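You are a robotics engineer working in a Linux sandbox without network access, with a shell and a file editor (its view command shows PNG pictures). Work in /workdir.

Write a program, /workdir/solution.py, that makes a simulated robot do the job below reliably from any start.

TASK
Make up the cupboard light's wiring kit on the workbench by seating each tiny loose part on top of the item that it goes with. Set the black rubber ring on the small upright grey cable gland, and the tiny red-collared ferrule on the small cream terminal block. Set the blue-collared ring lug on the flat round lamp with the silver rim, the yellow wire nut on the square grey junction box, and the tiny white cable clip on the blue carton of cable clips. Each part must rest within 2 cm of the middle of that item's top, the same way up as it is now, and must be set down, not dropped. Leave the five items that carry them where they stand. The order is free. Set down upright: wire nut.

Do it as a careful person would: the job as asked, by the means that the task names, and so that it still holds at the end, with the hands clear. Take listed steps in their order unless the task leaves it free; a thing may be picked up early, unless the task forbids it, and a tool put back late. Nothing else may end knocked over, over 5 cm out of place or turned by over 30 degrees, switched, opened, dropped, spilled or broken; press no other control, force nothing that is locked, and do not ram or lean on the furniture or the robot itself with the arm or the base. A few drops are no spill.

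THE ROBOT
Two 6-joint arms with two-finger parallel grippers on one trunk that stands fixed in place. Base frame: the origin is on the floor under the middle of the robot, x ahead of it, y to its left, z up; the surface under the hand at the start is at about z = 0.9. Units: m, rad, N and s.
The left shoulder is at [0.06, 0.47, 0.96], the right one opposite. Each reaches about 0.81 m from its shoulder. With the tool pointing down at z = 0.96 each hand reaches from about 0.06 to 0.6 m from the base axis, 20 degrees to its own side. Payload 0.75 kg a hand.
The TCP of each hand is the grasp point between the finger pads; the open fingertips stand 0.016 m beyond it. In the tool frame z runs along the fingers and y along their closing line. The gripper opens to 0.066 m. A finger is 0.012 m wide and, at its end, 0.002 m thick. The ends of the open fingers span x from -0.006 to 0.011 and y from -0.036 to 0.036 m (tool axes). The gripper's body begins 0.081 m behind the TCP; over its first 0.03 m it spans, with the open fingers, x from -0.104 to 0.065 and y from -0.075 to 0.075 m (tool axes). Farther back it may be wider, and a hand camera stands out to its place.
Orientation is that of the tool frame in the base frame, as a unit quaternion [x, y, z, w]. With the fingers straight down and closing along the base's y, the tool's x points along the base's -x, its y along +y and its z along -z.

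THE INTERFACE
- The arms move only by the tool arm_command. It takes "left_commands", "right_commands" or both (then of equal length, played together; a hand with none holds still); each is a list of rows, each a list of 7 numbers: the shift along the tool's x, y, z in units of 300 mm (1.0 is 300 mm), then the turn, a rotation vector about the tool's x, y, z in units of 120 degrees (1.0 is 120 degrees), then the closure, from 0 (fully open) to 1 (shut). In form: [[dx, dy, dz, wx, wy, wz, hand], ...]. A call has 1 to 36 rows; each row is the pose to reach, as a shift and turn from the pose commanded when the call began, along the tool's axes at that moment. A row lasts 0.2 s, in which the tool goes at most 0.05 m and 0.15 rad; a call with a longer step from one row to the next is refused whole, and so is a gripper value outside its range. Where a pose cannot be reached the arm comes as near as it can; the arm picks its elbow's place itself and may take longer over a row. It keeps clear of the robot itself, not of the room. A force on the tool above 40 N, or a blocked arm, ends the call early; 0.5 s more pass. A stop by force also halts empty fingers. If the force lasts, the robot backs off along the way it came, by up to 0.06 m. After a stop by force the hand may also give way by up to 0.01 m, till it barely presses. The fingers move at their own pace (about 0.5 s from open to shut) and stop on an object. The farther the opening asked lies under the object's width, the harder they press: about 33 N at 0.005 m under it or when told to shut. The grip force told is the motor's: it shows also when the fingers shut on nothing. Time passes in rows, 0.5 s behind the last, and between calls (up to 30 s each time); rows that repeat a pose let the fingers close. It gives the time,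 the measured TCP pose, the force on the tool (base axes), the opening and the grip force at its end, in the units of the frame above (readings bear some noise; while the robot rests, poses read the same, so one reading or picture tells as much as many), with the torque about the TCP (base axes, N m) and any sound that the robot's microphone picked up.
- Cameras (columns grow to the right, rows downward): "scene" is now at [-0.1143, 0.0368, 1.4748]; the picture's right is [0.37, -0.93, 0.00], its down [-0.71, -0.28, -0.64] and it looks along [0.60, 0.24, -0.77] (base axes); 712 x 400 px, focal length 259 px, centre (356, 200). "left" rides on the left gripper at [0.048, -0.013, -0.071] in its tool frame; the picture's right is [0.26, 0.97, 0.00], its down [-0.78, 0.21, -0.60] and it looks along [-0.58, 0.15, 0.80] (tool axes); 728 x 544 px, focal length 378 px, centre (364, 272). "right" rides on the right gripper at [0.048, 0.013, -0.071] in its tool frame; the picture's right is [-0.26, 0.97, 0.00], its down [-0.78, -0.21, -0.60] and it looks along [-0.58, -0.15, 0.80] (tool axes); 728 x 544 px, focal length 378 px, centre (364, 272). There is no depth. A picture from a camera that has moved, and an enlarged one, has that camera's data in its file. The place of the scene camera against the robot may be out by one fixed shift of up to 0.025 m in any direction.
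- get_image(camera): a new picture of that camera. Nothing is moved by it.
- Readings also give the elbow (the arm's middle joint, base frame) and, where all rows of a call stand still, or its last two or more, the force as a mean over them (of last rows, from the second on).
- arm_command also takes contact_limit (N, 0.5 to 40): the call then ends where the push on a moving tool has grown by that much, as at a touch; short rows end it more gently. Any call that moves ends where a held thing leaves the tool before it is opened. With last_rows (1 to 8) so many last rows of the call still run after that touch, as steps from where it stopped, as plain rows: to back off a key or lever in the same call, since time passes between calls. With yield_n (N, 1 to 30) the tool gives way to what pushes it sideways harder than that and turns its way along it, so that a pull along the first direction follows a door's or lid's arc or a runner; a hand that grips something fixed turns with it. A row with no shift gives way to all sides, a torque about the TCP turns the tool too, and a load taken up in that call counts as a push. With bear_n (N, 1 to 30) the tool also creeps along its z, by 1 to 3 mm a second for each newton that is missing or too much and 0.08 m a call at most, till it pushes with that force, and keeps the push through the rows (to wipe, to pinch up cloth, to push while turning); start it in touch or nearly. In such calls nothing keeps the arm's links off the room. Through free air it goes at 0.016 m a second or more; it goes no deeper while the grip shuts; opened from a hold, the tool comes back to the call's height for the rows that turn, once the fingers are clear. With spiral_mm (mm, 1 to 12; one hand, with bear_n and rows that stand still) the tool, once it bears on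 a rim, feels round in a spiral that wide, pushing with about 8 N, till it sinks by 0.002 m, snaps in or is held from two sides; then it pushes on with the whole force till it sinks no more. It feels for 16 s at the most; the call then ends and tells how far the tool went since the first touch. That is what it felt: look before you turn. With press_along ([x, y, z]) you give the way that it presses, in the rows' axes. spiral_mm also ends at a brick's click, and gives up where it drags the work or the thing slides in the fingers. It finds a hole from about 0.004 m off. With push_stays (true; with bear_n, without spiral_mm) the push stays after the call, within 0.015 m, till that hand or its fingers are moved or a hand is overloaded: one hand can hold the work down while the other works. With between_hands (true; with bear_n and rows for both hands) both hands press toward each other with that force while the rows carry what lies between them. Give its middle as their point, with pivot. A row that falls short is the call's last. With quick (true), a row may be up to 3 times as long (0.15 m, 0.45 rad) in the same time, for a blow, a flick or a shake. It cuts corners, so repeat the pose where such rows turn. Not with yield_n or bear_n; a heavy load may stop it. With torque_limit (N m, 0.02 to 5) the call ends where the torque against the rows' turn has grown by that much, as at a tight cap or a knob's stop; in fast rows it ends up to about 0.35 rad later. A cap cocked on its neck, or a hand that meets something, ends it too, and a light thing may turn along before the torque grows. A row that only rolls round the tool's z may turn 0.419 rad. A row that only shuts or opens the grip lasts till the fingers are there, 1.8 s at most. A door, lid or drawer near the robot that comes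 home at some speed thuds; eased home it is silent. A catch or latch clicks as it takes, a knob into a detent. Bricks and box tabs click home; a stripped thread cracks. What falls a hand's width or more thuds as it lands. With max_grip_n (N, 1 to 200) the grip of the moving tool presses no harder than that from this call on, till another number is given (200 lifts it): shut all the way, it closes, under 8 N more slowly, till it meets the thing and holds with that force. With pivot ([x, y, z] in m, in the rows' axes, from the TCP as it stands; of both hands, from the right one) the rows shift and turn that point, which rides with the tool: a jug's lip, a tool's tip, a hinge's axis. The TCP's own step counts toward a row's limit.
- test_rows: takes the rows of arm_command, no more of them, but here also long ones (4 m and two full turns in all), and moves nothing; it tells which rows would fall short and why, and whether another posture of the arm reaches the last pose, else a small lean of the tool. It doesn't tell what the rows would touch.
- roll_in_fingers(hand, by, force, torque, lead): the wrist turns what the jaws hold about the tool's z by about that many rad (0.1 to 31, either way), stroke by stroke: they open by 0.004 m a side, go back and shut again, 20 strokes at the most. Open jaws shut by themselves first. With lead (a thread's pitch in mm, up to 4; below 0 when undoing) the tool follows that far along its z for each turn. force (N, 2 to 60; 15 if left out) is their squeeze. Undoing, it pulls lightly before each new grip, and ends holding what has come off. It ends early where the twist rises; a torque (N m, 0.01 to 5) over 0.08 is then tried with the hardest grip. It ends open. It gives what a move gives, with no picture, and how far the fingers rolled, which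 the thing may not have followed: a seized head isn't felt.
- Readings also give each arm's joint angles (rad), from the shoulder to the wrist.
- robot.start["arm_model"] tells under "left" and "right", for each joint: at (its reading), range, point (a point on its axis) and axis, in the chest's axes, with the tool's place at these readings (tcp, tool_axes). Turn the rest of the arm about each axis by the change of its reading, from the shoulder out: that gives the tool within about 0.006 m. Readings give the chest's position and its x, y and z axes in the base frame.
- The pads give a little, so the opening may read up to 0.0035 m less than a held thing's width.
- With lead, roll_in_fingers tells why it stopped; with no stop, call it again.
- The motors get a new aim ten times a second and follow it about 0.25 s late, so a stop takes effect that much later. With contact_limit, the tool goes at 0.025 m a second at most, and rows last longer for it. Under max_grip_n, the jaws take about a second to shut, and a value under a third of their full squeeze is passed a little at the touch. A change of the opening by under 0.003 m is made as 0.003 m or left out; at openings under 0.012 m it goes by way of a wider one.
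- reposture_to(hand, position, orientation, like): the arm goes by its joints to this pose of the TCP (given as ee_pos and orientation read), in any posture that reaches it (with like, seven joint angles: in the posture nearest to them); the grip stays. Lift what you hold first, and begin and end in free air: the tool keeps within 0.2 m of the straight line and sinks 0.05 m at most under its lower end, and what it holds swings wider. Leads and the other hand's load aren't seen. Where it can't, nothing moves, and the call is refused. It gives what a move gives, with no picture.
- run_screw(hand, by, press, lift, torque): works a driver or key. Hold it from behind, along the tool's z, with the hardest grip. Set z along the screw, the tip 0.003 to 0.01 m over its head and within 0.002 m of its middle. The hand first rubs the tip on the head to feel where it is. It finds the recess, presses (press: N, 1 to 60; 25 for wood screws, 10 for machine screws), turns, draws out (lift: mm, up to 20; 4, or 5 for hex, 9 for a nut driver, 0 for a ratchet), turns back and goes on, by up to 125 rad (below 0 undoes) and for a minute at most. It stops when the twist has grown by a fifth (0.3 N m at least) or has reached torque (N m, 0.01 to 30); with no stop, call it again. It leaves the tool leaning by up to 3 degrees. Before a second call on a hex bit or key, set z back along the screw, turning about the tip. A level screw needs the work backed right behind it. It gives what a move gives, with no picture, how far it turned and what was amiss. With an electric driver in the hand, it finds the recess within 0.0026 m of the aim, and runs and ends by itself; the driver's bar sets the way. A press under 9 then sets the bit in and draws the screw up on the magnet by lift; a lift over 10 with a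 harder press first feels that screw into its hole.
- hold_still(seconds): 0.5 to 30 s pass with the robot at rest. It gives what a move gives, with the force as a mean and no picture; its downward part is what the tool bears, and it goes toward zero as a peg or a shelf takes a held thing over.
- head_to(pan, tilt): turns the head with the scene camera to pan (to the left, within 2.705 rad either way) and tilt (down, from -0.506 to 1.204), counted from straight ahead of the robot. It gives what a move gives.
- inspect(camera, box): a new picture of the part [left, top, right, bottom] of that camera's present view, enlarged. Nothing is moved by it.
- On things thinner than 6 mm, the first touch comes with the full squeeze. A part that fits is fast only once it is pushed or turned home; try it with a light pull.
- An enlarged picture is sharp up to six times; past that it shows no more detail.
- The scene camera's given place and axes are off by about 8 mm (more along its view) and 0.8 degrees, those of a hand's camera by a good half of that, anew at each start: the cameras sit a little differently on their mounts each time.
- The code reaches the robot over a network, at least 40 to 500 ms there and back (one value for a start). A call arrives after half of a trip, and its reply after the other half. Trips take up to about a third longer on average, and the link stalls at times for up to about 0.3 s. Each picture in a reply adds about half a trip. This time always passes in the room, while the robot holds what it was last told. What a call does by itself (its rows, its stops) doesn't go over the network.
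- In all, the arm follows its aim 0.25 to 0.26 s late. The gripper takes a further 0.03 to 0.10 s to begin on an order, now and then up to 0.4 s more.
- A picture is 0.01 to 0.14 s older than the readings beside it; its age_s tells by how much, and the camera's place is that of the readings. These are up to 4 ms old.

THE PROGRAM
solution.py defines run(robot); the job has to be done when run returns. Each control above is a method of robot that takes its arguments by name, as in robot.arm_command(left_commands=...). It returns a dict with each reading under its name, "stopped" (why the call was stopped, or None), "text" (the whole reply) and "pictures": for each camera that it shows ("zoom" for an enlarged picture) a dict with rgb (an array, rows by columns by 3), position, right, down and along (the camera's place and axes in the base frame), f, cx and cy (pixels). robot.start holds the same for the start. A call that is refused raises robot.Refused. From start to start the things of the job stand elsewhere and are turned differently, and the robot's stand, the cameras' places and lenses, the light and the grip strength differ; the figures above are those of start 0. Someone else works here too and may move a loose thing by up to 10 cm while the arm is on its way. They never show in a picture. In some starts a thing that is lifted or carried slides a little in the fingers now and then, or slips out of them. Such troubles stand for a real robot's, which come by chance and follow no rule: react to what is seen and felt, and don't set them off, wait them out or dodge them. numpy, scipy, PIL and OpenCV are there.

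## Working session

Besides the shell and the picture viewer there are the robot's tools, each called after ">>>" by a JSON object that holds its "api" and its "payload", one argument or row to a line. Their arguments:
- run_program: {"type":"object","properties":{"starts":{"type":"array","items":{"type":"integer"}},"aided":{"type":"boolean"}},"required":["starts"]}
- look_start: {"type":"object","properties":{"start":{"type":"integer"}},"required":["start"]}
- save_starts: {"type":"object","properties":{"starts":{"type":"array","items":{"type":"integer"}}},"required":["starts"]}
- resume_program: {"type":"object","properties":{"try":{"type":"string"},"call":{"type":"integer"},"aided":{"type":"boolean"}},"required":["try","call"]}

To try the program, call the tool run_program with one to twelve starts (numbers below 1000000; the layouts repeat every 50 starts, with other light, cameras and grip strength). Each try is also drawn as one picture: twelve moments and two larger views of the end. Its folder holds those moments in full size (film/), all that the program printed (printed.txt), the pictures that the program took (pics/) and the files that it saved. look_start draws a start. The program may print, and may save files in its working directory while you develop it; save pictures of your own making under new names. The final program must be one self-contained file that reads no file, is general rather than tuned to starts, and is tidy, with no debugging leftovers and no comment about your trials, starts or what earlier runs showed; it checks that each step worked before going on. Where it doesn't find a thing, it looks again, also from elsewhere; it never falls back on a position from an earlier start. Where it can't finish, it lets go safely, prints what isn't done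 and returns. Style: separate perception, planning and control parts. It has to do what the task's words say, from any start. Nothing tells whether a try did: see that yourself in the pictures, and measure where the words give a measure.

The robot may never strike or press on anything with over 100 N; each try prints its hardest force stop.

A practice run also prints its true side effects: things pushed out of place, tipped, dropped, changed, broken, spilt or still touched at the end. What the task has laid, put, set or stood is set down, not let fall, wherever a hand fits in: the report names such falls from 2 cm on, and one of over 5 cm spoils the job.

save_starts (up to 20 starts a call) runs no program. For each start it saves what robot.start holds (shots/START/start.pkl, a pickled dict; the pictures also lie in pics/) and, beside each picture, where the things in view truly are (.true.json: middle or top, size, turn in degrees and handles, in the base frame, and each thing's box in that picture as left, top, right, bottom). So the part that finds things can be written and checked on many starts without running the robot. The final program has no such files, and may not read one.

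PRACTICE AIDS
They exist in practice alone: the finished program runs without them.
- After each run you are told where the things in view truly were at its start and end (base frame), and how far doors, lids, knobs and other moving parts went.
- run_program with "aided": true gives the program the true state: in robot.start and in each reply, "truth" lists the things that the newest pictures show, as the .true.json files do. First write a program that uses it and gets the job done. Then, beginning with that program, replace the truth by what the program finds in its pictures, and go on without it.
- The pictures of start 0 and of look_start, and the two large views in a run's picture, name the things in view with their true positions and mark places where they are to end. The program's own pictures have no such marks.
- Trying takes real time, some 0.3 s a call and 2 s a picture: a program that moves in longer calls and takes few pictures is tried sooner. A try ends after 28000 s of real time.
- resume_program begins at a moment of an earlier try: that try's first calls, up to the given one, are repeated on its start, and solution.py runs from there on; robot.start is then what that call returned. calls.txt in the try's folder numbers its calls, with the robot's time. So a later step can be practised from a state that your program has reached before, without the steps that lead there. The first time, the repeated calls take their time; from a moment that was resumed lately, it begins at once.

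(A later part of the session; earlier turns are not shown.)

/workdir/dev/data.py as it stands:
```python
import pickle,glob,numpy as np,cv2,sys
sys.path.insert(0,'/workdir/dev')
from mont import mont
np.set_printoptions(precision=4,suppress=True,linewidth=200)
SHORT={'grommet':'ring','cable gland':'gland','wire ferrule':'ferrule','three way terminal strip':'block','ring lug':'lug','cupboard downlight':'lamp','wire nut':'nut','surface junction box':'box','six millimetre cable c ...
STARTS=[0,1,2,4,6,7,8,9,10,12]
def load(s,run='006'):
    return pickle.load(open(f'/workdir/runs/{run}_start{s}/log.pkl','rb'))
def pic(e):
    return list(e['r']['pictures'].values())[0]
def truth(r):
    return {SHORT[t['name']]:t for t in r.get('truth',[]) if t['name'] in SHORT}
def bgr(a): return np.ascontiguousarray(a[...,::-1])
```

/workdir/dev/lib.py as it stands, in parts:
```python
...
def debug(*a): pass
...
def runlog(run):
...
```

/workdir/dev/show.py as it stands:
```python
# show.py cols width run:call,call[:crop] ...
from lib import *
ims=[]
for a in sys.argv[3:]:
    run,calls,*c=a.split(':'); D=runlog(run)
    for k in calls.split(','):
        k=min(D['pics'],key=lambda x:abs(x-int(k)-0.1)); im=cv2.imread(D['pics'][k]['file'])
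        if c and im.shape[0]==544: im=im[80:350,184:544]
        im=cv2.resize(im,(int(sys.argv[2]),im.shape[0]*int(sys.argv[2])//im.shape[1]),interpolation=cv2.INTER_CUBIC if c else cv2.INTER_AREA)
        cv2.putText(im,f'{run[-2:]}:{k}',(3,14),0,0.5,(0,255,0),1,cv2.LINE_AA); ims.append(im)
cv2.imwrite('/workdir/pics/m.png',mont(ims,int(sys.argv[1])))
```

>>> {"api": "run_program", "payload": {
  "starts": [0,2,6,8,10,12],
  "aided": true
}}

```text
start 0: the program ran to its end; ended at 438 s after 255 calls; force stops 0; side effects: none; picture: runs/009_start0/film.png
truly, at the start (base frame, m): surface junction box middle [0.464, -0.164, 0.92], turned -3.0 degrees; cupboard downlight middle [0.437, -0.019, 0.906], turned 91.0 degrees; wire ferrule middle [0.305, 0.085, 0.903], turned 51.0 degrees; three way terminal strip middle [0.423, 0.191, 0.907], turned -136.0 degrees; grommet middle [0.452, 0.235, 0.903], turned 10.0 degrees; cable gland middle [0.415, 0.129, 0.915], turned -145.0 degrees; six millimetre cable clip middle [0.312, 0.178, 0.904], turned 9.0 degrees; cable clip box middle [0.395, 0.327, 0.927], turned -82.0 degrees; press-in hinge middle [0.364, -0.703, 0.912], turned -10.0 degrees; press-in hinge middle [0.334, -0.854, 0.912], turned 6.0 degrees; glue block middle [0.59, -0.57, 0.915], turned -76.0 degrees; bar handle middle [0.4, -0.95, 0.905], turned -20.0 degrees; seated hinge middle [0.49, -0.943, 0.919], turned -89.0 degrees; front panel dowel middle [0.584, 0.322, 0.931], slid to 0.0 (shut 0.0, open 0.01); bored door middle [0.65, -0.84, 0.909], turned -89.0 degrees; plinth strip middle [0.6, -0.37, 0.908], turned -88.0 degrees
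truly, at the end (base frame, m): wire nut middle [0.465, -0.162, 0.951], turned -19.0 degrees; surface junction box middle [0.464, -0.164, 0.92], turned -3.0 degrees; cupboard downlight middle [0.438, -0.018, 0.906], turned 91.0 degrees; three way terminal strip middle [0.424, 0.191, 0.907], turned -136.0 degrees; grommet middle [0.416, 0.127, 0.933], turned 10.0 degrees; cable gland middle [0.416, 0.128, 0.915], turned -144.0 degrees; cable clip box middle [0.395, 0.327, 0.927], turned -82.0 degrees; press-in hinge middle [0.364, -0.703, 0.912], turned -10.0 degrees; moisture meter middle [0.377, 0.752, 0.913], turned -78.0 degrees; distance meter power button middle [0.343, 0.843, 0.931], slid to -0.0 (shut 0.0, open 0.002); measure button middle [0.373, 0.84, 0.931], slid to -0.0 (shut 0.0, open 0.002); distance meter middle [0.37, 0.84, 0.914], turned -96.0 degrees; press-in hinge middle [0.334, -0.854, 0.912], turned 6.0 degrees; glue block middle [0.59, -0.57, 0.915], turned -76.0 degrees; oak worktop offcut middle [0.64, 0.54, 0.914], turned -88.0 degrees; rubber mallet middle [0.345, 1.011, 0.927], turned -87.0 degrees
truly, parts that move: front panel dowel slides from 0 (shut) to 10 (open) mm: 0 at the start, 0 to 0 on the way, 0 at the end; middle panel dowel slides from 0 (shut) to 10 (open) mm: 0 at the start, 0 to 0 on the way, 0 at the end; distance meter power button slides from 0 (shut) to 2 (open) mm: -0 at the start, -0 to -0 on the way, -0 at the end; measure button slides from 0 (shut) to 2 (open) mm: -0 at the start, -0 to -0 on the way, -0 at the end; misplaced screw turns from 0 (shut) to 1080 (open) degrees: 1080 at the start, 1080 to 1080 on the way, 1080 at the end; hinge plate screw turns from 0 (shut) to 1080 (open) degrees: 0 at the start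, 0 to 0 on the way, 0 at the end; hinge plate screw thread slides from 0 (shut) to 9 (open) mm: 0 at the start, 0 to 0 on the way, 0 at the end; cam lock turns from 0 (shut) to 180 (open) degrees: 0 at the start, 0 to 0 on the way, 0 at the end
rubber ring: nothing is felt beside the rubber ring
rubber ring: nothing is felt beside the rubber ring
rubber ring: nothing is felt beside the rubber ring
rubber ring: nothing is felt beside the rubber ring
rubber ring: nothing is felt beside the rubber ring
Not done: the rubber ring is not on the cable gland.

start 2: the program ran to its end; ended at 429 s after 214 calls; force stops 0; side effects: none; picture: runs/009_start2/film.png
truly, at the start (base frame, m): wire nut middle [0.362, -0.239, 0.911], turned -151.0 degrees; surface junction box middle [0.463, -0.233, 0.92], turned 175.0 degrees; cupboard downlight middle [0.528, -0.12, 0.906], turned -83.0 degrees; wire ferrule middle [0.437, 0.07, 0.903], turned 123.0 degrees; three way terminal strip middle [0.527, 0.055, 0.907], turned 45.0 degrees; grommet middle [0.535, 0.166, 0.903], turned -72.0 degrees; cable gland middle [0.53, 0.227, 0.915], turned -20.0 degrees; six millimetre cable clip middle [0.462, 0.13, 0.904], turned 79.0 degrees; cable clip box middle [0.522, 0.414, 0.927], turned 24.0 degrees; front panel dowel middle [0.634, 0.322, 0.931], slid to 0.0 (shut 0.0, open 0.01); hinge plate screw middle [0.687, -0.081, 0.928], turned to 0.0 degrees (shut 0.0, open 1080.0); misplaced screw middle [0.719, 0.129, 0.917], turned to 1080.0 degrees (shut 0.0, open 1080.0)
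truly, at the end (base frame, m): wire nut middle [0.463, -0.233, 0.951], turned -151.0 degrees; surface junction box middle [0.463, -0.233, 0.92], turned 175.0 degrees; ring lug middle [0.534, -0.114, 0.915], turned 45.0 degrees; cupboard downlight middle [0.53, -0.119, 0.906], turned -83.0 degrees; three way terminal strip middle [0.529, 0.054, 0.907], turned 45.0 degrees; grommet middle [0.532, 0.227, 0.933], turned -57.0 degrees; cable gland middle [0.532, 0.227, 0.915], turned -20.0 degrees; six millimetre cable clip middle [0.523, 0.418, 0.959], turned 135.0 degrees; cable clip box middle [0.522, 0.414, 0.927], turned 24.0 degrees; press-in hinge middle [0.414, -0.703, 0.912], turned -10.0 degrees; moisture meter middle [0.427, 0.752, 0.913], turned -78.0 degrees; measure button middle [0.423, 0.84, 0.931], slid to -0.0 (shut 0.0, open 0.002); press-in hinge middle [0.384, -0.854, 0.912], turned 6.0 degrees; distance meter middle [0.42, 0.84, 0.914], turned -96.0 degrees; glue block middle [0.64, -0.57, 0.915], turned -76.0 degrees; rubber mallet middle [0.395, 1.011, 0.927], turned -87.0 degrees
truly, parts that move: front panel dowel slides from 0 (shut) to 10 (open) mm: 0 at the start, 0 to 0 on the way, 0 at the end; hinge plate screw turns from 0 (shut) to 1080 (open) degrees: 0 at the start, 0 to 0 on the way, 0 at the end; misplaced screw turns from 0 (shut) to 1080 (open) degrees: 1080 at the start, 1080 to 1080 on the way, 1080 at the end; middle panel dowel slides from 0 (shut) to 10 (open) mm: 0 at the start, 0 to 0 on the way, 0 at the end; measure button slides from 0 (shut) to 2 (open) mm: -0 at the start, -0 to -0 on the way, -0 at the end; cam lock turns from 0 (shut) to 180 (open) degrees: 0 at the start, 0 to 0 on the way, 0 at the end; back runner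 screw turns from 0 (shut) to 1080 (open) degrees: 0 at the start, 0 to 0 on the way, 0 at the end; back runner screw thread slides from 0 (shut) to 9 (open) mm: 0 at the start, 0 to 0 on the way, 0 at the end

start 6: the program ran to its end; ended at 294 s after 170 calls; force stops 0; side effects: none; picture: runs/009_start6/film.png
truly, at the start (base frame, m): wire nut middle [0.361, -0.119, 0.911], turned -21.0 degrees; surface junction box middle [0.513, -0.116, 0.92], turned 70.0 degrees; ring lug middle [0.377, 0.107, 0.903], turned 136.0 degrees; cupboard downlight middle [0.487, 0.034, 0.906], turned 84.0 degrees; wire ferrule middle [0.421, 0.045, 0.903], turned -24.0 degrees; three way terminal strip middle [0.503, 0.098, 0.907], turned -176.0 degrees; grommet middle [0.355, 0.241, 0.903], turned -65.0 degrees; cable gland middle [0.527, 0.284, 0.915], turned -64.0 degrees; six millimetre cable clip middle [0.389, 0.393, 0.904], turned 6.0 degrees; cable clip box middle [0.513, 0.364, 0.927], turned 160.0 degrees; front panel dowel middle [0.634, 0.322, 0.931], slid to 0.0 (shut 0.0, open 0.01); hinge plate screw middle [0.687, -0.082, 0.928], turned to 0.0 degrees (shut 0.0, open 1080.0)
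truly, at the end (base frame, m): wire nut middle [0.51, -0.114, 0.951], turned -35.0 degrees; surface junction box middle [0.514, -0.115, 0.92], turned 70.0 degrees; cupboard downlight middle [0.487, 0.034, 0.906], turned 84.0 degrees; three way terminal strip middle [0.504, 0.097, 0.907], turned -176.0 degrees; grommet middle [0.529, 0.284, 0.933], turned -79.0 degrees; cable gland middle [0.529, 0.283, 0.915], turned -64.0 degrees; six millimetre cable clip middle [0.514, 0.364, 0.959], turned 0.0 degrees; cable clip box middle [0.513, 0.364, 0.927], turned 160.0 degrees; press-in hinge middle [0.414, -0.703, 0.912], turned -10.0 degrees; moisture meter power button middle [0.397, 0.745, 0.929], slid to -0.0 (shut 0.0, open 0.002); moisture meter middle [0.427, 0.751, 0.913], turned -78.0 degrees; press-in hinge middle [0.384, -0.854, 0.912], turned 6.0 degrees; distance meter middle [0.42, 0.84, 0.914], turned -96.0 degrees; glue block middle [0.64, -0.57, 0.915], turned -76.0 degrees; oak worktop offcut middle [0.69, 0.54, 0.914], turned -88.0 degrees; seated hinge middle [0.54, -0.943, 0.919], turned -89.0 degrees
truly, parts that move: front panel dowel slides from 0 (shut) to 10 (open) mm: 0 at the start, 0 to 0 on the way, 0 at the end; hinge plate screw turns from 0 (shut) to 1080 (open) degrees: 0 at the start, 0 to 0 on the way, 0 at the end; middle panel dowel slides from 0 (shut) to 10 (open) mm: 0 at the start, 0 to 0 on the way, 0 at the end; moisture meter power button slides from 0 (shut) to 2 (open) mm: -0 at the start, -0 to -0 on the way, -0 at the end; misplaced screw turns from 0 (shut) to 1080 (open) degrees: 1080 at the start, 1080 to 1080 on the way, 1080 at the end; cam lock turns from 0 (shut) to 180 (open) degrees: 0 at the start, 0 to 0 on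 the way, 0 at the end; hinge plate screw thread slides from 0 (shut) to 9 (open) mm: 0 at the start, 0 to 0 on the way, 0 at the end; back runner screw turns from 0 (shut) to 1080 (open) degrees: 0 at the start, 0 to 0 on the way, 0 at the end

start 8: the program ran to its end; ended at 301 s after 172 calls; force stops 0; side effects: none; picture: runs/009_start8/film.png
truly, at the start (base frame, m): surface junction box middle [0.48, -0.239, 0.92], turned -1.0 degrees; ring lug middle [0.431, -0.167, 0.903], turned 133.0 degrees; cupboard downlight middle [0.515, -0.04, 0.906], turned 100.0 degrees; wire ferrule middle [0.359, -0.031, 0.903], turned 93.0 degrees; three way terminal strip middle [0.561, 0.146, 0.907], turned 92.0 degrees; grommet middle [0.323, 0.13, 0.903], turned -11.0 degrees; cable gland middle [0.498, 0.101, 0.915], turned 70.0 degrees; cable clip box middle [0.521, 0.27, 0.927], turned -56.0 degrees; front panel dowel middle [0.634, 0.272, 0.931], slid to 0.0 (shut 0.0, open 0.01)
truly, at the end (base frame, m): wire nut middle [0.482, -0.236, 0.951], turned -39.0 degrees; surface junction box middle [0.481, -0.239, 0.92], turned -2.0 degrees; ring lug middle [0.511, -0.042, 0.915], turned -135.0 degrees; cupboard downlight middle [0.517, -0.038, 0.906], turned 100.0 degrees; wire ferrule middle [0.562, 0.144, 0.917], turned 135.0 degrees; three way terminal strip middle [0.563, 0.145, 0.907], turned 93.0 degrees; grommet middle [0.499, 0.1, 0.933], turned 4.0 degrees; cable gland middle [0.499, 0.1, 0.915], turned 70.0 degrees; six millimetre cable clip middle [0.52, 0.269, 0.959], turned 14.0 degrees; cable clip box middle [0.521, 0.27, 0.927], turned -56.0 degrees; moisture meter middle [0.427, 0.701, 0.913], turned -78.0 degrees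; press-in hinge middle [0.414, -0.753, 0.912], turned -10.0 degrees; measure button middle [0.423, 0.79, 0.931], slid to -0.0 (shut 0.0, open 0.002); distance meter middle [0.42, 0.79, 0.914], turned -96.0 degrees; press-in hinge middle [0.384, -0.904, 0.912], turned 6.0 degrees; rubber mallet middle [0.395, 0.961, 0.927], turned -87.0 degrees
truly, parts that move: front panel dowel slides from 0 (shut) to 10 (open) mm: 0 at the start, 0 to 0 on the way, 0 at the end; middle panel dowel slides from 0 (shut) to 10 (open) mm: 0 at the start, 0 to 0 on the way, 0 at the end; hinge plate screw turns from 0 (shut) to 1080 (open) degrees: 0 at the start, 0 to 0 on the way, 0 at the end; measure button slides from 0 (shut) to 2 (open) mm: -0 at the start, -0 to -0 on the way, -0 at the end; misplaced screw turns from 0 (shut) to 1080 (open) degrees: 1080 at the start, 1080 to 1080 on the way, 1080 at the end; cam lock turns from 0 (shut) to 180 (open) degrees: 0 at the start, 0 to 0 on the way, 0 at the end; front runner screw thread slides from 0 (shut) to 9 (open) mm: 0 at the start, 0 to 0 on the way, 0 at the end; back runner screw turns from 0 (shut) to 1080 (open) degrees: 0 at the start, 0 to 0 on the way, 0 at the end

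start 10: the program ran to its end; ended at 592 s after 314 calls; force stops 0; side effects: wire ferrule4 tipped; picture: runs/009_start10/film.png
truly, at the start (base frame, m): wire nut middle [0.4, -0.352, 0.911], turned 157.0 degrees; surface junction box middle [0.425, -0.28, 0.92], turned 170.0 degrees; ring lug middle [0.428, -0.188, 0.903], turned 131.0 degrees; cupboard downlight middle [0.445, -0.111, 0.906], turned 177.0 degrees; wire ferrule middle [0.371, -0.098, 0.903], turned 179.0 degrees; three way terminal strip middle [0.564, 0.081, 0.907], turned 102.0 degrees; grommet middle [0.487, 0.167, 0.903], turned 44.0 degrees; cable gland middle [0.52, 0.033, 0.915], turned -173.0 degrees; six millimetre cable clip middle [0.441, 0.189, 0.904], turned -135.0 degrees; cable clip box middle [0.495, 0.284, 0.927], turned -52.0 degrees; front panel dowel middle [0.634, 0.222, 0.931], slid to 0.0 (shut 0.0, open 0.01)
truly, at the end (base frame, m): wire nut middle [0.426, -0.279, 0.951], turned 142.0 degrees; surface junction box middle [0.427, -0.28, 0.92], turned 170.0 degrees; ring lug middle [0.442, -0.106, 0.915], turned 135.0 degrees; cupboard downlight middle [0.446, -0.11, 0.906], turned 177.0 degrees; three way terminal strip middle [0.566, 0.078, 0.907], turned 103.0 degrees; grommet middle [0.487, 0.167, 0.903], turned 44.0 degrees; cable gland middle [0.52, 0.033, 0.915], turned -173.0 degrees; cable clip box middle [0.495, 0.284, 0.927], turned -52.0 degrees; moisture meter power button middle [0.396, 0.645, 0.929], slid to -0.0 (shut 0.0, open 0.002); moisture meter middle [0.427, 0.652, 0.913], turned -78.0 degrees; distance meter power button middle [0.393, 0.743, 0.931], slid to -0.0 (shut 0.0, open 0.002); measure button middle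 [0.423, 0.74, 0.931], slid to -0.0 (shut 0.0, open 0.002); distance meter middle [0.42, 0.74, 0.914], turned -96.0 degrees; press-in hinge middle [0.414, -0.803, 0.912], turned -10.0 degrees; rubber mallet middle [0.395, 0.911, 0.927], turned -87.0 degrees; glue block middle [0.64, -0.67, 0.915], turned -76.0 degrees
truly, parts that move: front panel dowel slides from 0 (shut) to 10 (open) mm: 0 at the start, 0 to 0 on the way, 0 at the end; middle panel dowel slides from 0 (shut) to 10 (open) mm: 0 at the start, 0 to 0 on the way, 0 at the end; hinge plate screw turns from 0 (shut) to 1080 (open) degrees: 0 at the start, 0 to 0 on the way, 0 at the end; moisture meter power button slides from 0 (shut) to 2 (open) mm: -0 at the start, -0 to -0 on the way, -0 at the end; distance meter power button slides from 0 (shut) to 2 (open) mm: -0 at the start, -0 to -0 on the way, -0 at the end; measure button slides from 0 (shut) to 2 (open) mm: -0 at the start, -0 to -0 on the way, -0 at the end; misplaced screw turns from 0 (shut) to 1080 (open) degrees: 1080 at the start, 1080 to 1080 on the way, 1080 at the end; front runner screw turns from 0 (shut) to 1080 (open) degrees: 0 at the start, 0 to 0 on the way, 0 at the end
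ferrule: the ferrule is not where it was
rubber ring: the rubber ring is not between the fingers
rubber ring: the rubber ring is not between the fingers
rubber ring: the rubber ring is not between the fingers
rubber ring: the rubber ring is not between the fingers
rubber ring: the rubber ring is not between the fingers
rubber ring: the rubber ring is not between the fingers
Not done: the rubber ring is not on the cable gland.

start 12: the program ran to its end; ended at 403 s after 226 calls; force stops 0; side effects: none; picture: runs/009_start12/film.png
truly, at the start (base frame, m): wire nut middle [0.383, -0.259, 0.911], turned 132.0 degrees; surface junction box middle [0.382, -0.15, 0.92], turned -8.0 degrees; ring lug middle [0.341, -0.036, 0.903], turned 174.0 degrees; cupboard downlight middle [0.427, -0.053, 0.906], turned -99.0 degrees; wire ferrule middle [0.508, 0.006, 0.903], turned -138.0 degrees; three way terminal strip middle [0.442, 0.16, 0.907], turned -168.0 degrees; grommet middle [0.373, 0.036, 0.903], turned 175.0 degrees; cable gland middle [0.457, 0.095, 0.915], turned 84.0 degrees; six millimetre cable clip middle [0.384, 0.26, 0.904], turned 140.0 degrees; cable clip box middle [0.409, 0.36, 0.927], turned 12.0 degrees; front panel dowel middle [0.584, 0.272, 0.931], slid to 0.0 (shut 0.0, open 0.01); hinge plate screw middle [0.637, -0.132, 0.928], turned to 0.0 degrees (shut 0.0, open 1080.0); middle panel dowel middle [0.664, 0.274, 0.931], slid to 0.0 (shut 0.0, open 0.01); misplaced screw middle [0.669, 0.079, 0.917], turned to 1080.0 degrees (shut 0.0, open 1080.0)
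truly, at the end (base frame, m): wire nut middle [0.382, -0.149, 0.951], turned 132.0 degrees; surface junction box middle [0.383, -0.149, 0.92], turned -8.0 degrees; ring lug middle [0.42, -0.053, 0.915], turned -165.0 degrees; cupboard downlight middle [0.427, -0.053, 0.906], turned -99.0 degrees; wire ferrule middle [0.443, 0.16, 0.917], turned -90.0 degrees; three way terminal strip middle [0.443, 0.159, 0.907], turned -168.0 degrees; grommet middle [0.458, 0.093, 0.933], turned -170.0 degrees; cable gland middle [0.459, 0.092, 0.915], turned 84.0 degrees; cable clip box middle [0.409, 0.36, 0.927], turned 12.0 degrees; moisture meter power button middle [0.347, 0.695, 0.929], slid to -0.0 (shut 0.0, open 0.002); moisture meter middle [0.377, 0.701, 0.913], turned -78.0 degrees; press-in hinge middle [0.364, -0.753, 0.912], turned -10.0 degrees; distance meter power button middle [0.344, 0.793, 0.931], slid to -0.0 (shut 0.0, open 0.002); measure button middle [0.373, 0.79, 0.931], slid to -0.0 (shut 0.0, open 0.002); distance meter middle [0.37, 0.79, 0.914], turned -96.0 degrees; glue block middle [0.59, -0.62, 0.915], turned -76.0 degrees
truly, parts that move: front panel dowel slides from 0 (shut) to 10 (open) mm: 0 at the start, 0 to 0 on the way, 0 at the end; hinge plate screw turns from 0 (shut) to 1080 (open) degrees: 0 at the start, 0 to 0 on the way, 0 at the end; middle panel dowel slides from 0 (shut) to 10 (open) mm: 0 at the start, 0 to 0 on the way, 0 at the end; misplaced screw turns from 0 (shut) to 1080 (open) degrees: 1080 at the start, 1080 to 1080 on the way, 1080 at the end; measure button slides from 0 (shut) to 2 (open) mm: -0 at the start, -0 to -0 on the way, -0 at the end; moisture meter power button slides from 0 (shut) to 2 (open) mm: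 -0 at the start, -0 to -0 on the way, -0 at the end; distance meter power button slides from 0 (shut) to 2 (open) mm: -0 at the start, -0 to -0 on the way, -0 at the end; hinge plate screw thread slides from 0 (shut) to 9 (open) mm: 0 at the start, 0 to 0 on the way, 0 at the end
ferrule: the ferrule is not where it was
```

```bash
cd /workdir; cat > dev/dbg.sh <<'E'
#!/bin/sh
# dbg.sh run : short digest of a try
for d in /workdir/runs/$1; do echo "== $d"; grep -v -E "truth:|discover|survey seen" $d/debug.txt | sed -E 's/^\[([0-9]+) [0-9]+s\]/\1/; s/array//g; s/ +/ /g; s/touch level/T/; s/put touch/PT/; s/gripped/G/; s/eased/E/' | tr '\n' '|' | sed -E 's/\|([0-9]+ (PART [a-z]|RELAY|TROUBLE|end))/\n\1/g'; echo; done
E
chmod +x dev/dbg.sh; dev/dbg.sh '009_start*'
```

```text
== /workdir/runs/009_start0
10 PART ferrule 0.12 [('left', 0, ([ 1.5, -1.4])), ('left', 0, ([ 1.5, -1.7]))]|19 mount 54.67 [1.9 7.3 0.2]|29 T 2.06|30 miss [-0.9 -0.4 -0.2]|31 G 6.20|40 PT -0.68 [ 1.3 -1.3]|42 E 2.61 [ 2.9 -2.1]
45 PART rubber ring 0.11 [('left', 0, ([ 1.5, -1. ])), ('left', 0, ([ 1.2, -0.8]))]|54 T -0.32|55 miss [ 0.7 0.1 -0. ]|56 G 20.30|65 PT 0.52 [ 0.2 -1.3]|67 E 1.70 [ 0.6 -1.7]
70 PART ring lug 0.20 [('right', 18, ([1.2, 0.1])), ('right', 18, ([1.1, 0.1]))]|81 mount 64.17 [ 5.9 2.3 -6.2]|93 T 1.67|94 miss [-0.2 0.3 -1.7]|95 G 6.20|105 PT 0.31 [1.3 1.3]|107 E 1.52 [1.2 0.6]
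110 PART wire nut 0.42 [('right', 18, ([ 0.9, -0.1])), ('right', 18, ([ 1.5, -0.2]))]|119 T 1.67|120 miss [ 2. 1.5 -3. ]|121 G 10.90|130 PT 1.51 [1.1 2.1]|132 E 3.11 [1.3 1.7]
135 PART cable clip 0.04 [('left', 0, ([1.8, 1. ])), ('left', 0, ([1.8, 0.7]))]|146 T 0.41|147 miss [-0.6 0.1 -0.3]|148 G 7.40|158 PT -1.00 [-0.3 -0.8]|160 E 0.68 [ 0.6 -0.9]|163 PART NOT SEEN after put
169 PART rubber ring 0.21 [('left', 0, ([1.2, 1. ])), ('left', 0, ([1.3, 0.8]))]
177 TROUBLE rubber ring nothing is felt beside the rubber ring
186 PART rubber ring 0.23 [('left', 0, ([1.2, 1. ])), ('left', 0, ([1.3, 0.8]))]
194 TROUBLE rubber ring nothing is felt beside the rubber ring
203 PART rubber ring 0.22 [('left', 0, ([1.2, 1. ])), ('left', 0, ([1.3, 0.8]))]
212 TROUBLE rubber ring nothing is felt beside the rubber ring
221 PART rubber ring 0.23 [('left', 0, ([1.2, 1. ])), ('left', 0, ([1.3, 0.8]))]
229 TROUBLE rubber ring nothing is felt beside the rubber ring
238 PART rubber ring 0.23 [('left', 0, ([1.2, 1. ])), ('left', 0, ([1.3, 0.8]))]
246 TROUBLE rubber ring nothing is felt beside the rubber ring
255 end cpu 37.12|
== /workdir/runs/009_start10
11 RELAY ferrule 1.29 [('right', 0, ([1.3, 0.9])), ('right', 0, ([ 1.1, -0.9]))]|20 mount 51.17 [-3.2 -2.5 1.5]|29 T -0.73|30 miss [ 0.6 0.9 -0.1]|31 G 6.10|38 PT -0.04 [-0.6 0. ]|40 E 2.26 [-0.9 -0.3]
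43 PART ferrule 0.68 [('left', 25, ([ 1.2, -0.3])), ('left', 25, ([ 0.9, -0.2]))]|54 mount 55.33 [ 1.8 3.7 -3.2]
59 TROUBLE ferrule the ferrule is not where it was
68 PART rubber ring 0.66 [('left', 25, ([1.5, 0.9])), ('left', 25, ([ 0.9, -0.1]))]|77 T 0.22
78 TROUBLE rubber ring the rubber ring is not between the fingers
87 PART rubber ring 0.70 [('left', 25, ([1.5, 0.9])), ('left', 25, ([ 0.8, -0.1]))]|98 T 0.37
99 TROUBLE rubber ring the rubber ring is not between the fingers
108 PART ring lug 0.34 [('right', -18, ([ 1.5, -1.4])), ('right', -18, ([ 1. , -1.4]))]|121 T -0.10|122 miss [-0.1 0.7 -1.6]|123 G 6.10|127 CARRIER NOT SEEN|133 PT -0.23 [-0.2 0.1]|135 E 3.47 [-0.1 0.9]|138 PART NOT SEEN after put
138 PART wire nut 0.11 [('right', 10, ([ 2. , -1.1])), ('right', 10, ([ 1.8, -0.6]))]|147 T 0.67|148 miss [ 0.6 1.3 -1.2]|149 G 11.40|158 PT -0.06 [1.6 2.1]|160 E 2.03 [1.8 1.9]
163 PART cable clip 0.09 [('left', 0, ([1.4, 1.4])), ('left', 0, ([1.2, 0.6]))]|175 T -0.36|176 miss [ 0.4 -0.8 0.1]|177 G 7.20|187 PT -0.32 [-0.7 -0.1]|189 E 4.28 [ 0.2 -0.3]
192 PART ferrule 0.70 [('left', 32, ([ 1.2, -0.6])), ('left', 32, ([ 1. , -0.6]))]|205 T 0.48|206 miss [-0.1 1.6 -3. ]|211 T 0.19|212 miss [ 1.2 0.2 -2.9]|213 G 5.30|226 PT -0.20 [ 1.3 -2.1]|228 E 5.42 [ 2.1 -2.3]
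231 PART rubber ring 0.68 [('left', 32, ([1.6, 1.1])), ('left', 32, ([ 1.1, -0.1]))]|242 T 0.41
243 TROUBLE rubber ring the rubber ring is not between the fingers
252 PART rubber ring 0.68 [('left', 32, ([1.6, 1.1])), ('left', 32, ([ 1.1, -0.1]))]|261 T 0.33
262 TROUBLE rubber ring the rubber ring is not between the fingers
271 PART rubber ring 0.68 [('left', 32, ([1.6, 1.1])), ('left', 32, ([ 1.1, -0.1]))]|281 T 0.16
282 TROUBLE rubber ring the rubber ring is not between the fingers
291 PART rubber ring 0.68 [('left', 32, ([1.6, 1.1])), ('left', 32, ([ 1.1, -0.1]))]|304 T 0.08
305 TROUBLE rubber ring the rubber ring is not between the fingers
314 end cpu 59.55|
== /workdir/runs/009_start12
11 RELAY ferrule 1.68 [('right', 32, ([1. , 0.1])), ('right', 32, ([ 1.1, -0.6]))]|20 mount 54.17 [2.3 0.1 3.3]
25 TROUBLE ferrule the ferrule is not where it was
33 RELAY ferrule 1.74 [('right', 32, ([1. , 0.1])), ('right', 32, ([ 1.1, -0.6]))]|47 T 3.28|48 miss [-3. 1.3 -3. ]|53 T 0.23|54 miss [-0.6 -0.4 -2.8]|55 G 6.10|66 PT 1.64 [0.6 1.3]|68 E 4.92 [0.7 1.4]
71 PART rubber ring 0.06 [('left', 10, ([ 1.2, -0.1])), ('left', 10, ([ 1.1, -0. ]))]|82 mount 55.33 [-3.2 1.2 -1. ]|95 T -0.11|96 miss [ 1.2 0.8 -0.9]|97 G 20.80|110 PT -0.30 [-0.3 -0.6]|112 E 1.79 [ 0.1 -1.2]
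115 PART ring lug 0.12 [('right', 10, ([1.3, 1.2])), ('right', 10, ([1.1, 0.6]))]|126 T 1.15|127 miss [-0.6 -0.4 -1.3]|128 G 6.20|137 PT -0.46 [-0.5 1.7]|139 E 2.33 [-0.5 1.6]
142 PART wire nut 0.01 [('right', 0, ([ 1.8, -0.5])), ('right', 0, ([ 1.4, -0.3]))]|151 T 0.19|152 miss [ 0.9 1. -0.1]|153 G 11.80|162 PT -0.25 [0.5 0.9]|164 E 1.33 [1. 1.3]
167 PART cable clip 0.02 [('left', 0, ([1.8, 0. ])), ('left', 0, ([1.8, 0.1]))]|178 T 0.36|179 miss [ 1. 0.7 -0.1]|180 G 7.40|189 PT -0.22 [-0.2 -0.1]|191 E 1.87 [ 0.4 -0.4]|194 PART NOT SEEN after put
194 PART ferrule 0.52 [('left', 10, ([ 1. , -1.1])), ('left', 10, ([ 1.4, -1. ]))]|203 T 1.15|204 miss [-0.5 1.3 -1.6]|205 G 6.20|215 PT -0.17 [ 1.2 -0. ]|217 E 1.94 [ 1.6 -0.3]
226 end cpu 32.46|
== /workdir/runs/009_start2
11 PART ferrule 0.87 [('left', 25, ([ 1.4, -0.3])), ('left', 25, ([ 0.9, -0.1]))]|20 mount 40.67 [-5.7 1.4 7.2]|29 T 0.60|30 miss [ 0.2 -1.8 -2.3]|35 T 0.80|36 miss [-0.2 0.9 -2.6]|37 G 6.30|46 PT -0.21 [ 2.1 -1.5]|48 E 3.69 [ 2.7 -2. ]|51 PART NOT SEEN after put
51 PART rubber ring 0.13 [('left', 10, ([ 1. , -0.5])), ('left', 10, ([ 1.2, -0.3]))]|60 T -0.08|61 miss [-0.4 0.3 -0.9]|62 G 20.80|73 PT -0.14 [ 2. -1.2]|75 E 1.17 [ 1.7 -1.1]
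78 RELAY ring lug 1.23 [('left', 18, ([1.1, 0.1])), ('left', 18, ([ 1.1, -1.3]))]|88 T 0.35|89 miss [-0.7 -1.6 -1.9]|93 T 0.07|94 miss [ 0.2 -0.1 -1.7]|95 G 6.30|102 PT 0.16 [0.5 0.2]|105 E 2.97 [1. 0.1]
108 PART ring lug 0.21 [('right', 18, ([ 1.1, -0.1])), ('right', 18, ([ 1.1, -0.2]))]|119 mount 50.17 [-2.2 -1.1 2.1]|128 T 1.39|129 miss [-0.2 -1.5 -1.9]|134 T 0.38|135 miss [ 0.8 0.1 -1.8]|136 G 6.30|148 PT -1.59 [1. 0.3]|150 E 1.82 [0.9 0.5]|153 PART NOT SEEN after put
153 PART wire nut 0.01 [('right', 0, ([1.8, 0.3])), ('right', 0, ([1.3, 0.2]))]|162 T -0.99|163 miss [ 1. -0. 0.2]|164 G 11.90|173 PT -0.51 [-0.3 -0.2]|175 E 0.09 [-0.5 -0.3]
178 PART cable clip 0.06 [('left', 0, ([ 1. , -1.1])), ('left', 0, ([ 1.3, -0.7]))]|192 T -0.38|193 miss [-0.5 0.1 0.2]|194 G 7.30|203 PT -0.33 [-0.1 1.1]|205 E 1.37 [0.1 0.9]|208 PART NOT SEEN after put
214 end cpu 30.07|
== /workdir/runs/009_start6
11 PART ferrule 0.33 [('left', 18, ([1.2, 0.6])), ('left', 18, ([1. , 0.6]))]|20 mount 49.33 [ 1.8 4.6 -4.4]|29 T 1.56|30 miss [-0.7 -0.2 -1.8]|31 G 6.20|42 PT 0.42 [ 0.9 -2.1]|44 E 0.83 [ 0.3 -1.8]
47 PART rubber ring 0.07 [('left', 0, ([ 1.9, -0.8])), ('left', 0, ([ 1.2, -1.4]))]|57 T 0.26|58 miss [-0.5 -0.3 -0.3]|59 G 20.10|68 PT -0.07 [ 0.9 -0.4]|70 E 3.23 [ 0.9 -0.4]
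73 PART ring lug 0.26 [('left', 18, ([1.7, 0.2])), ('left', 18, ([1. , 0.1]))]|83 T 0.73|84 miss [ 1.1 -0.1 -2.1]|85 G 6.20|95 PT 0.28 [ 1.1 -0.4]|97 E 3.75 [ 1.2 -0.4]
100 PART wire nut 0.20 [('right', 18, ([1.8, 0.1])), ('right', 18, ([1.1, 0.2]))]|111 mount 56.00 [ 2.9 5.2 -0.8]|120 T 1.41|121 miss [-0.2 1. -1.6]|122 G 11.20|132 PT 0.51 [1.5 2.3]|134 E 1.21 [1. 2.5]
137 PART cable clip 0.01 [('left', 0, ([2. , 0.5])), ('left', 0, ([1.4, 0.3]))]|148 T 0.22|149 miss [ 0.1 0.5 -0.2]|150 G 7.10|159 PT -0.75 [0.2 0.3]|161 E 1.84 [1.1 0.1]|164 PART NOT SEEN after put
170 end cpu 20.70|
== /workdir/runs/009_start8
11 PART ferrule 0.58 [('left', 18, ([ 0.9, -0.7])), ('left', 18, ([ 0.9, -0.2]))]|20 mount 41.67 [-3.6 -0.4 7.8]|30 T 2.22|31 miss [ 0.1 -0. -1.8]|32 G 6.10|41 PT -0.97 [ 1.8 -1.6]|43 E 1.99 [ 2.8 -1.3]|46 PART NOT SEEN after put
46 PART rubber ring 0.20 [('left', 18, ([ 1.9, -0.1])), ('left', 18, ([ 1.1, -0. ]))]|55 T 0.54|56 miss [ 0.5 -0.7 -1.8]|57 G 20.50|67 PT -0.60 [ 1. -1.6]|69 E 0.20 [ 0.9 -1.3]
72 PART ring lug 0.52 [('right', 25, ([1.4, 1.8])), ('right', 25, ([ 1., -0.]))]|83 mount 59.67 [ 3.3 -0.6 -5.3]|92 T 0.04|93 miss [ 2. 0.4 -2.2]|94 G 6.10|103 PT -1.06 [1.6 2.2]|105 E 1.43 [1.9 2.4]|108 PART NOT SEEN after put
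108 PART wire nut 0.00 [('right', 0, ([ 1.8, -0.1])), ('right', 0, ([ 1.2, -0. ]))]|117 T 0.17|118 miss [ 0.9 -0.6 -0.1]|119 G 11.90|128 PT -0.32 [0.6 0.5]|130 E 2.17 [1.3 0.8]
133 PART cable clip 0.05 [('left', 0, ([2. , 1.1])), ('left', 0, ([1.1, 0.7]))]|144 T -0.36|145 miss [-0.5 -1.6 0.1]|150 T -0.10|151 miss [-0.1 0.5 -0.1]|152 G 7.20|161 PT -1.06 [ 0.1 -0. ]|163 E 2.74 [ 0.4 -0.7]
172 end cpu 21.09|
```

```bash
cd /workdir; sed -n '/^\[16[3-9]/,/^\[177/p' runs/009_start0/debug.txt | head -20; grep -E "ferrule" runs/009_start10/debug.txt; grep ferrule runs/009_start12/debug.txt | head; cd dev; python show.py 4 400 009_start10:59,78,243,43,212,214,227,231:c 009_start12:25:c 009_start2:51,153,208:c 009_start8:46,108:c 009_start10:127,138:c
```

```text
[163 283s] PART NOT SEEN after put
[169 290s] survey seen ['junction box', 'wire nut', 'lamp', 'rubber ring', 'ring lug', 'carton of clips', 'ferrule', 'terminal block', 'cable gland']
[169 290s] PART rubber ring 0.21 [('left', 0, array([1.2, 1. ])), ('left', 0, array([1.3, 0.8]))]
[177 308s] TROUBLE rubber ring nothing is felt beside the rubber ring
[11 19s] discover ferrule 0.90 [357.1 -81.3 899. ]
[11 19s] RELAY ferrule 1.29 [('right', 0, array([1.3, 0.9])), ('right', 0, array([ 1.1, -0.9]))]
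[33 81s]     truth: ferrule 0.371 -0.099 0.918 179 0
[34 86s]     truth: ferrule 0.367 -0.046 0.925 -75 1
[35 88s]     truth: ferrule 0.367 -0.045 0.91 -75 1
[36 90s]     truth: ferrule 0.366 -0.045 0.903 -75 0
[40 95s]     truth: ferrule 0.366 -0.045 0.905 -75 0
[41 97s]     truth: ferrule 0.367 -0.045 0.903 -75 0
[43 99s] PART ferrule 0.68 [('left', 25, array([ 1.2, -0.3])), ('left', 25, array([ 0.9, -0.2]))]
[58 142s]     truth: ferrule 0.417 -0.028 0.903 -76 0
[59 142s] TROUBLE ferrule the ferrule is not where it was
[68 156s] discover ferrule 0.96 [420.4 -27.7 899.6]
[87 192s] survey seen ['junction box', 'wire nut', 'ring lug', 'lamp', 'carton of clips', 'ferrule', 'terminal block', 'cable gland', 'cable clip']
[108 229s] survey seen ['junction box', 'wire nut', 'ring lug', 'lamp', 'carton of clips', 'ferrule', 'terminal block', 'cable gland', 'cable clip']
[192 379s] PART ferrule 0.70 [('left', 32, array([ 1.2, -0.6])), ('left', 32, array([ 1. , -0.6]))]
[213 416s]     truth: ferrule 0.417 -0.028 0.904 -77 29
[215 418s]     truth: ferrule 0.417 -0.027 0.92 -77 29
[216 422s]     truth: ferrule 0.561 0.087 0.957 -61 29
[218 424s]     truth: ferrule 0.562 0.08 0.935 -61 28
[219 426s]     truth: ferrule 0.563 0.08 0.922 -61 29
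[221 429s]     truth: ferrule 0.566 0.081 0.928 -61 29
[222 431s]     truth: ferrule 0.564 0.078 0.927 -61 29
[223 432s]     truth: ferrule 0.564 0.081 0.921 -61 29
[224 434s]     truth: ferrule 0.565 0.079 0.917 -61 29
[228 439s]     truth: ferrule 0.566 0.077 0.923 -61 29
[229 441s]     truth: ferrule 0.572 0.08 0.917 -60 60
[252 478s] survey seen ['junction box', 'wire nut', 'lamp', 'ring lug', 'carton of clips', 'ferrule', 'terminal block', 'cable gland']
[271 512s] survey seen ['junction box', 'wire nut', 'lamp', 'ring lug', 'carton of clips', 'ferrule', 'terminal block', 'cable gland']
[291 549s] survey seen ['junction box', 'wire nut', 'lamp', 'ring lug', 'carton of clips', 'ferrule', 'terminal block', 'cable gland']
[314 590s] survey seen ['junction box', 'wire nut', 'lamp', 'ring lug', 'carton of clips', 'ferrule', 'terminal block', 'cable gland']
[11 17s] discover ferrule 0.87 [502.9  10.9 899.1]
[11 17s] RELAY ferrule 1.68 [('right', 32, array([1. , 0.1])), ('right', 32, array([ 1.1, -0.6]))]
[25 59s] TROUBLE ferrule the ferrule is not where it was
[33 71s] discover ferrule 0.85 [509.7   7.1 899.1]
[33 71s] RELAY ferrule 1.74 [('right', 32, array([1. , 0.1])), ('right', 32, array([ 1.1, -0.6]))]
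[57 118s]     truth: ferrule 0.508 0.006 0.918 -139 1
[58 122s]     truth: ferrule 0.429 0.053 0.922 -105 1
[59 124s]     truth: ferrule 0.431 0.051 0.907 -105 1
[60 126s]     truth: ferrule 0.428 0.052 0.907 -105 2
[61 127s]     truth: ferrule 0.431 0.054 0.912 -105 1
```

View /workdir/pics/m.png

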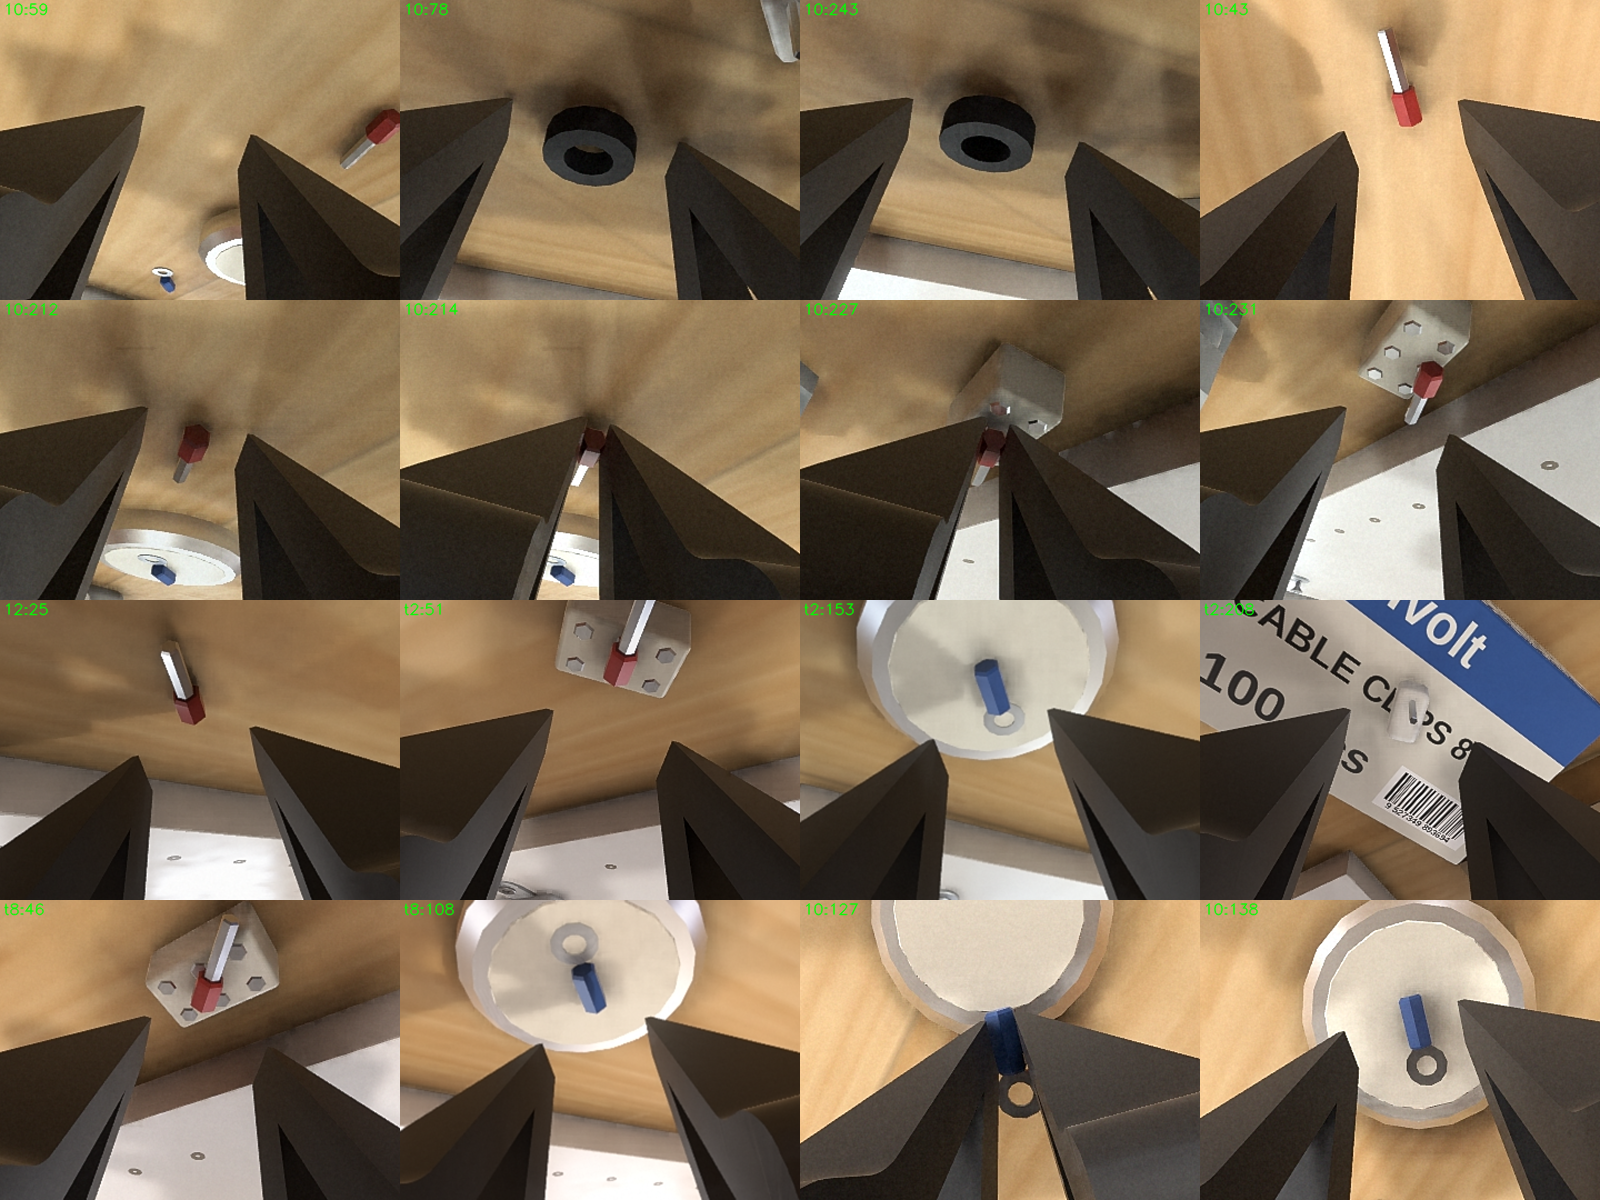

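```bash
cd /workdir/dev; export OMP_NUM_THREADS=1 OPENBLAS_NUM_THREADS=1; python - <<'E'
from lib import *
np.set_printoptions(precision=1)
D=runlog('009_start0')
for c,n,f in D['finds']:
    if c>=60 and c<=175 and n in('cable gland','rubber ring') and f and f[0]>0.3: print(c,n,round(f[0],2),round(f[1],2),f[2]*1000)
for c in (163,166,171,173): 
    e=D['pics'][min(D['pics'],key=lambda x:abs(x-c))]; print(e['call'],{k:v[0]*1000 for k,v in e['now'].items() if k in('cable gland','rubber ring')},e['errors']['scene']*1000)
D=runlog('009_start12')
for c,n,f in D['finds']:
    if c<=45 and n=='ferrule' and f: print(c,n,round(f[0],2),round(f[1],2),f[2]*1000)
print(D['pics'][25]['now']['ferrule'])
E
```

```text
60 cable gland 0.97 1.0 [411.6 125.5 900.9]
70 cable gland 0.71 0.55 [412.  130.1 897.5]
70 rubber ring 1.0 1.0 [412.2 123.8 930.2]
99 rubber ring 1.0 0.37 [415.3 127.7 930.1]
169 cable gland 0.68 1.0 [390.6 120.4 901.1]
169 rubber ring 1.0 1.0 [417.4 127.4 928.9]
169 cable gland 0.68 1.0 [391.1 121.  901.5]
169 rubber ring 1.0 1.0 [416.8 127.5 929.3]
172 cable gland 0.81 0.44 [415.6 129.9 890.6]
172 rubber ring 1.0 1.0 [416.  127.7 931.3]
174 cable gland 0.66 0.46 [411.9 126.7 895. ]
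174 rubber ring 1.0 1.0 [416.3 127.4 930.5]
163 {'cable gland': array([415.9, 129.6, 900. ]), 'rubber ring': array([416.3, 127.9, 930. ])} [  0.8 -12.    5.8  -6.6  -3.7  16.9]
166 {'cable gland': array([415.8, 129.6, 900. ]), 'rubber ring': array([416.3, 127.9, 930. ])} [  0.8 -12.1   5.8  -6.5  -3.6  17. ]
172 {'cable gland': array([391.9, 121.1, 900. ]), 'rubber ring': array([416.3, 127.7, 930. ])} [  0.7 -11.8   6.7  -7.3  -3.   17.5]
172 {'cable gland': array([391.9, 121.1, 900. ]), 'rubber ring': array([416.3, 127.7, 930. ])} [  0.7 -11.8   6.7  -7.3  -3.   17.5]
20 ferrule 0.91 1.0 [505.2  24.8 897. ]
23 ferrule 0.85 1.0 [515.8  12.8 888.5]
25 ferrule 0.17 1.0 [522.3  15.3 883.6]
37 ferrule 0.8 1.0 [516.9   9.8 887.6]
39 ferrule 0.76 1.0 [515.3   7.  893.8]
(array([0.5, 0. , 0.9]), np.float64(3.9210215498683203))
```

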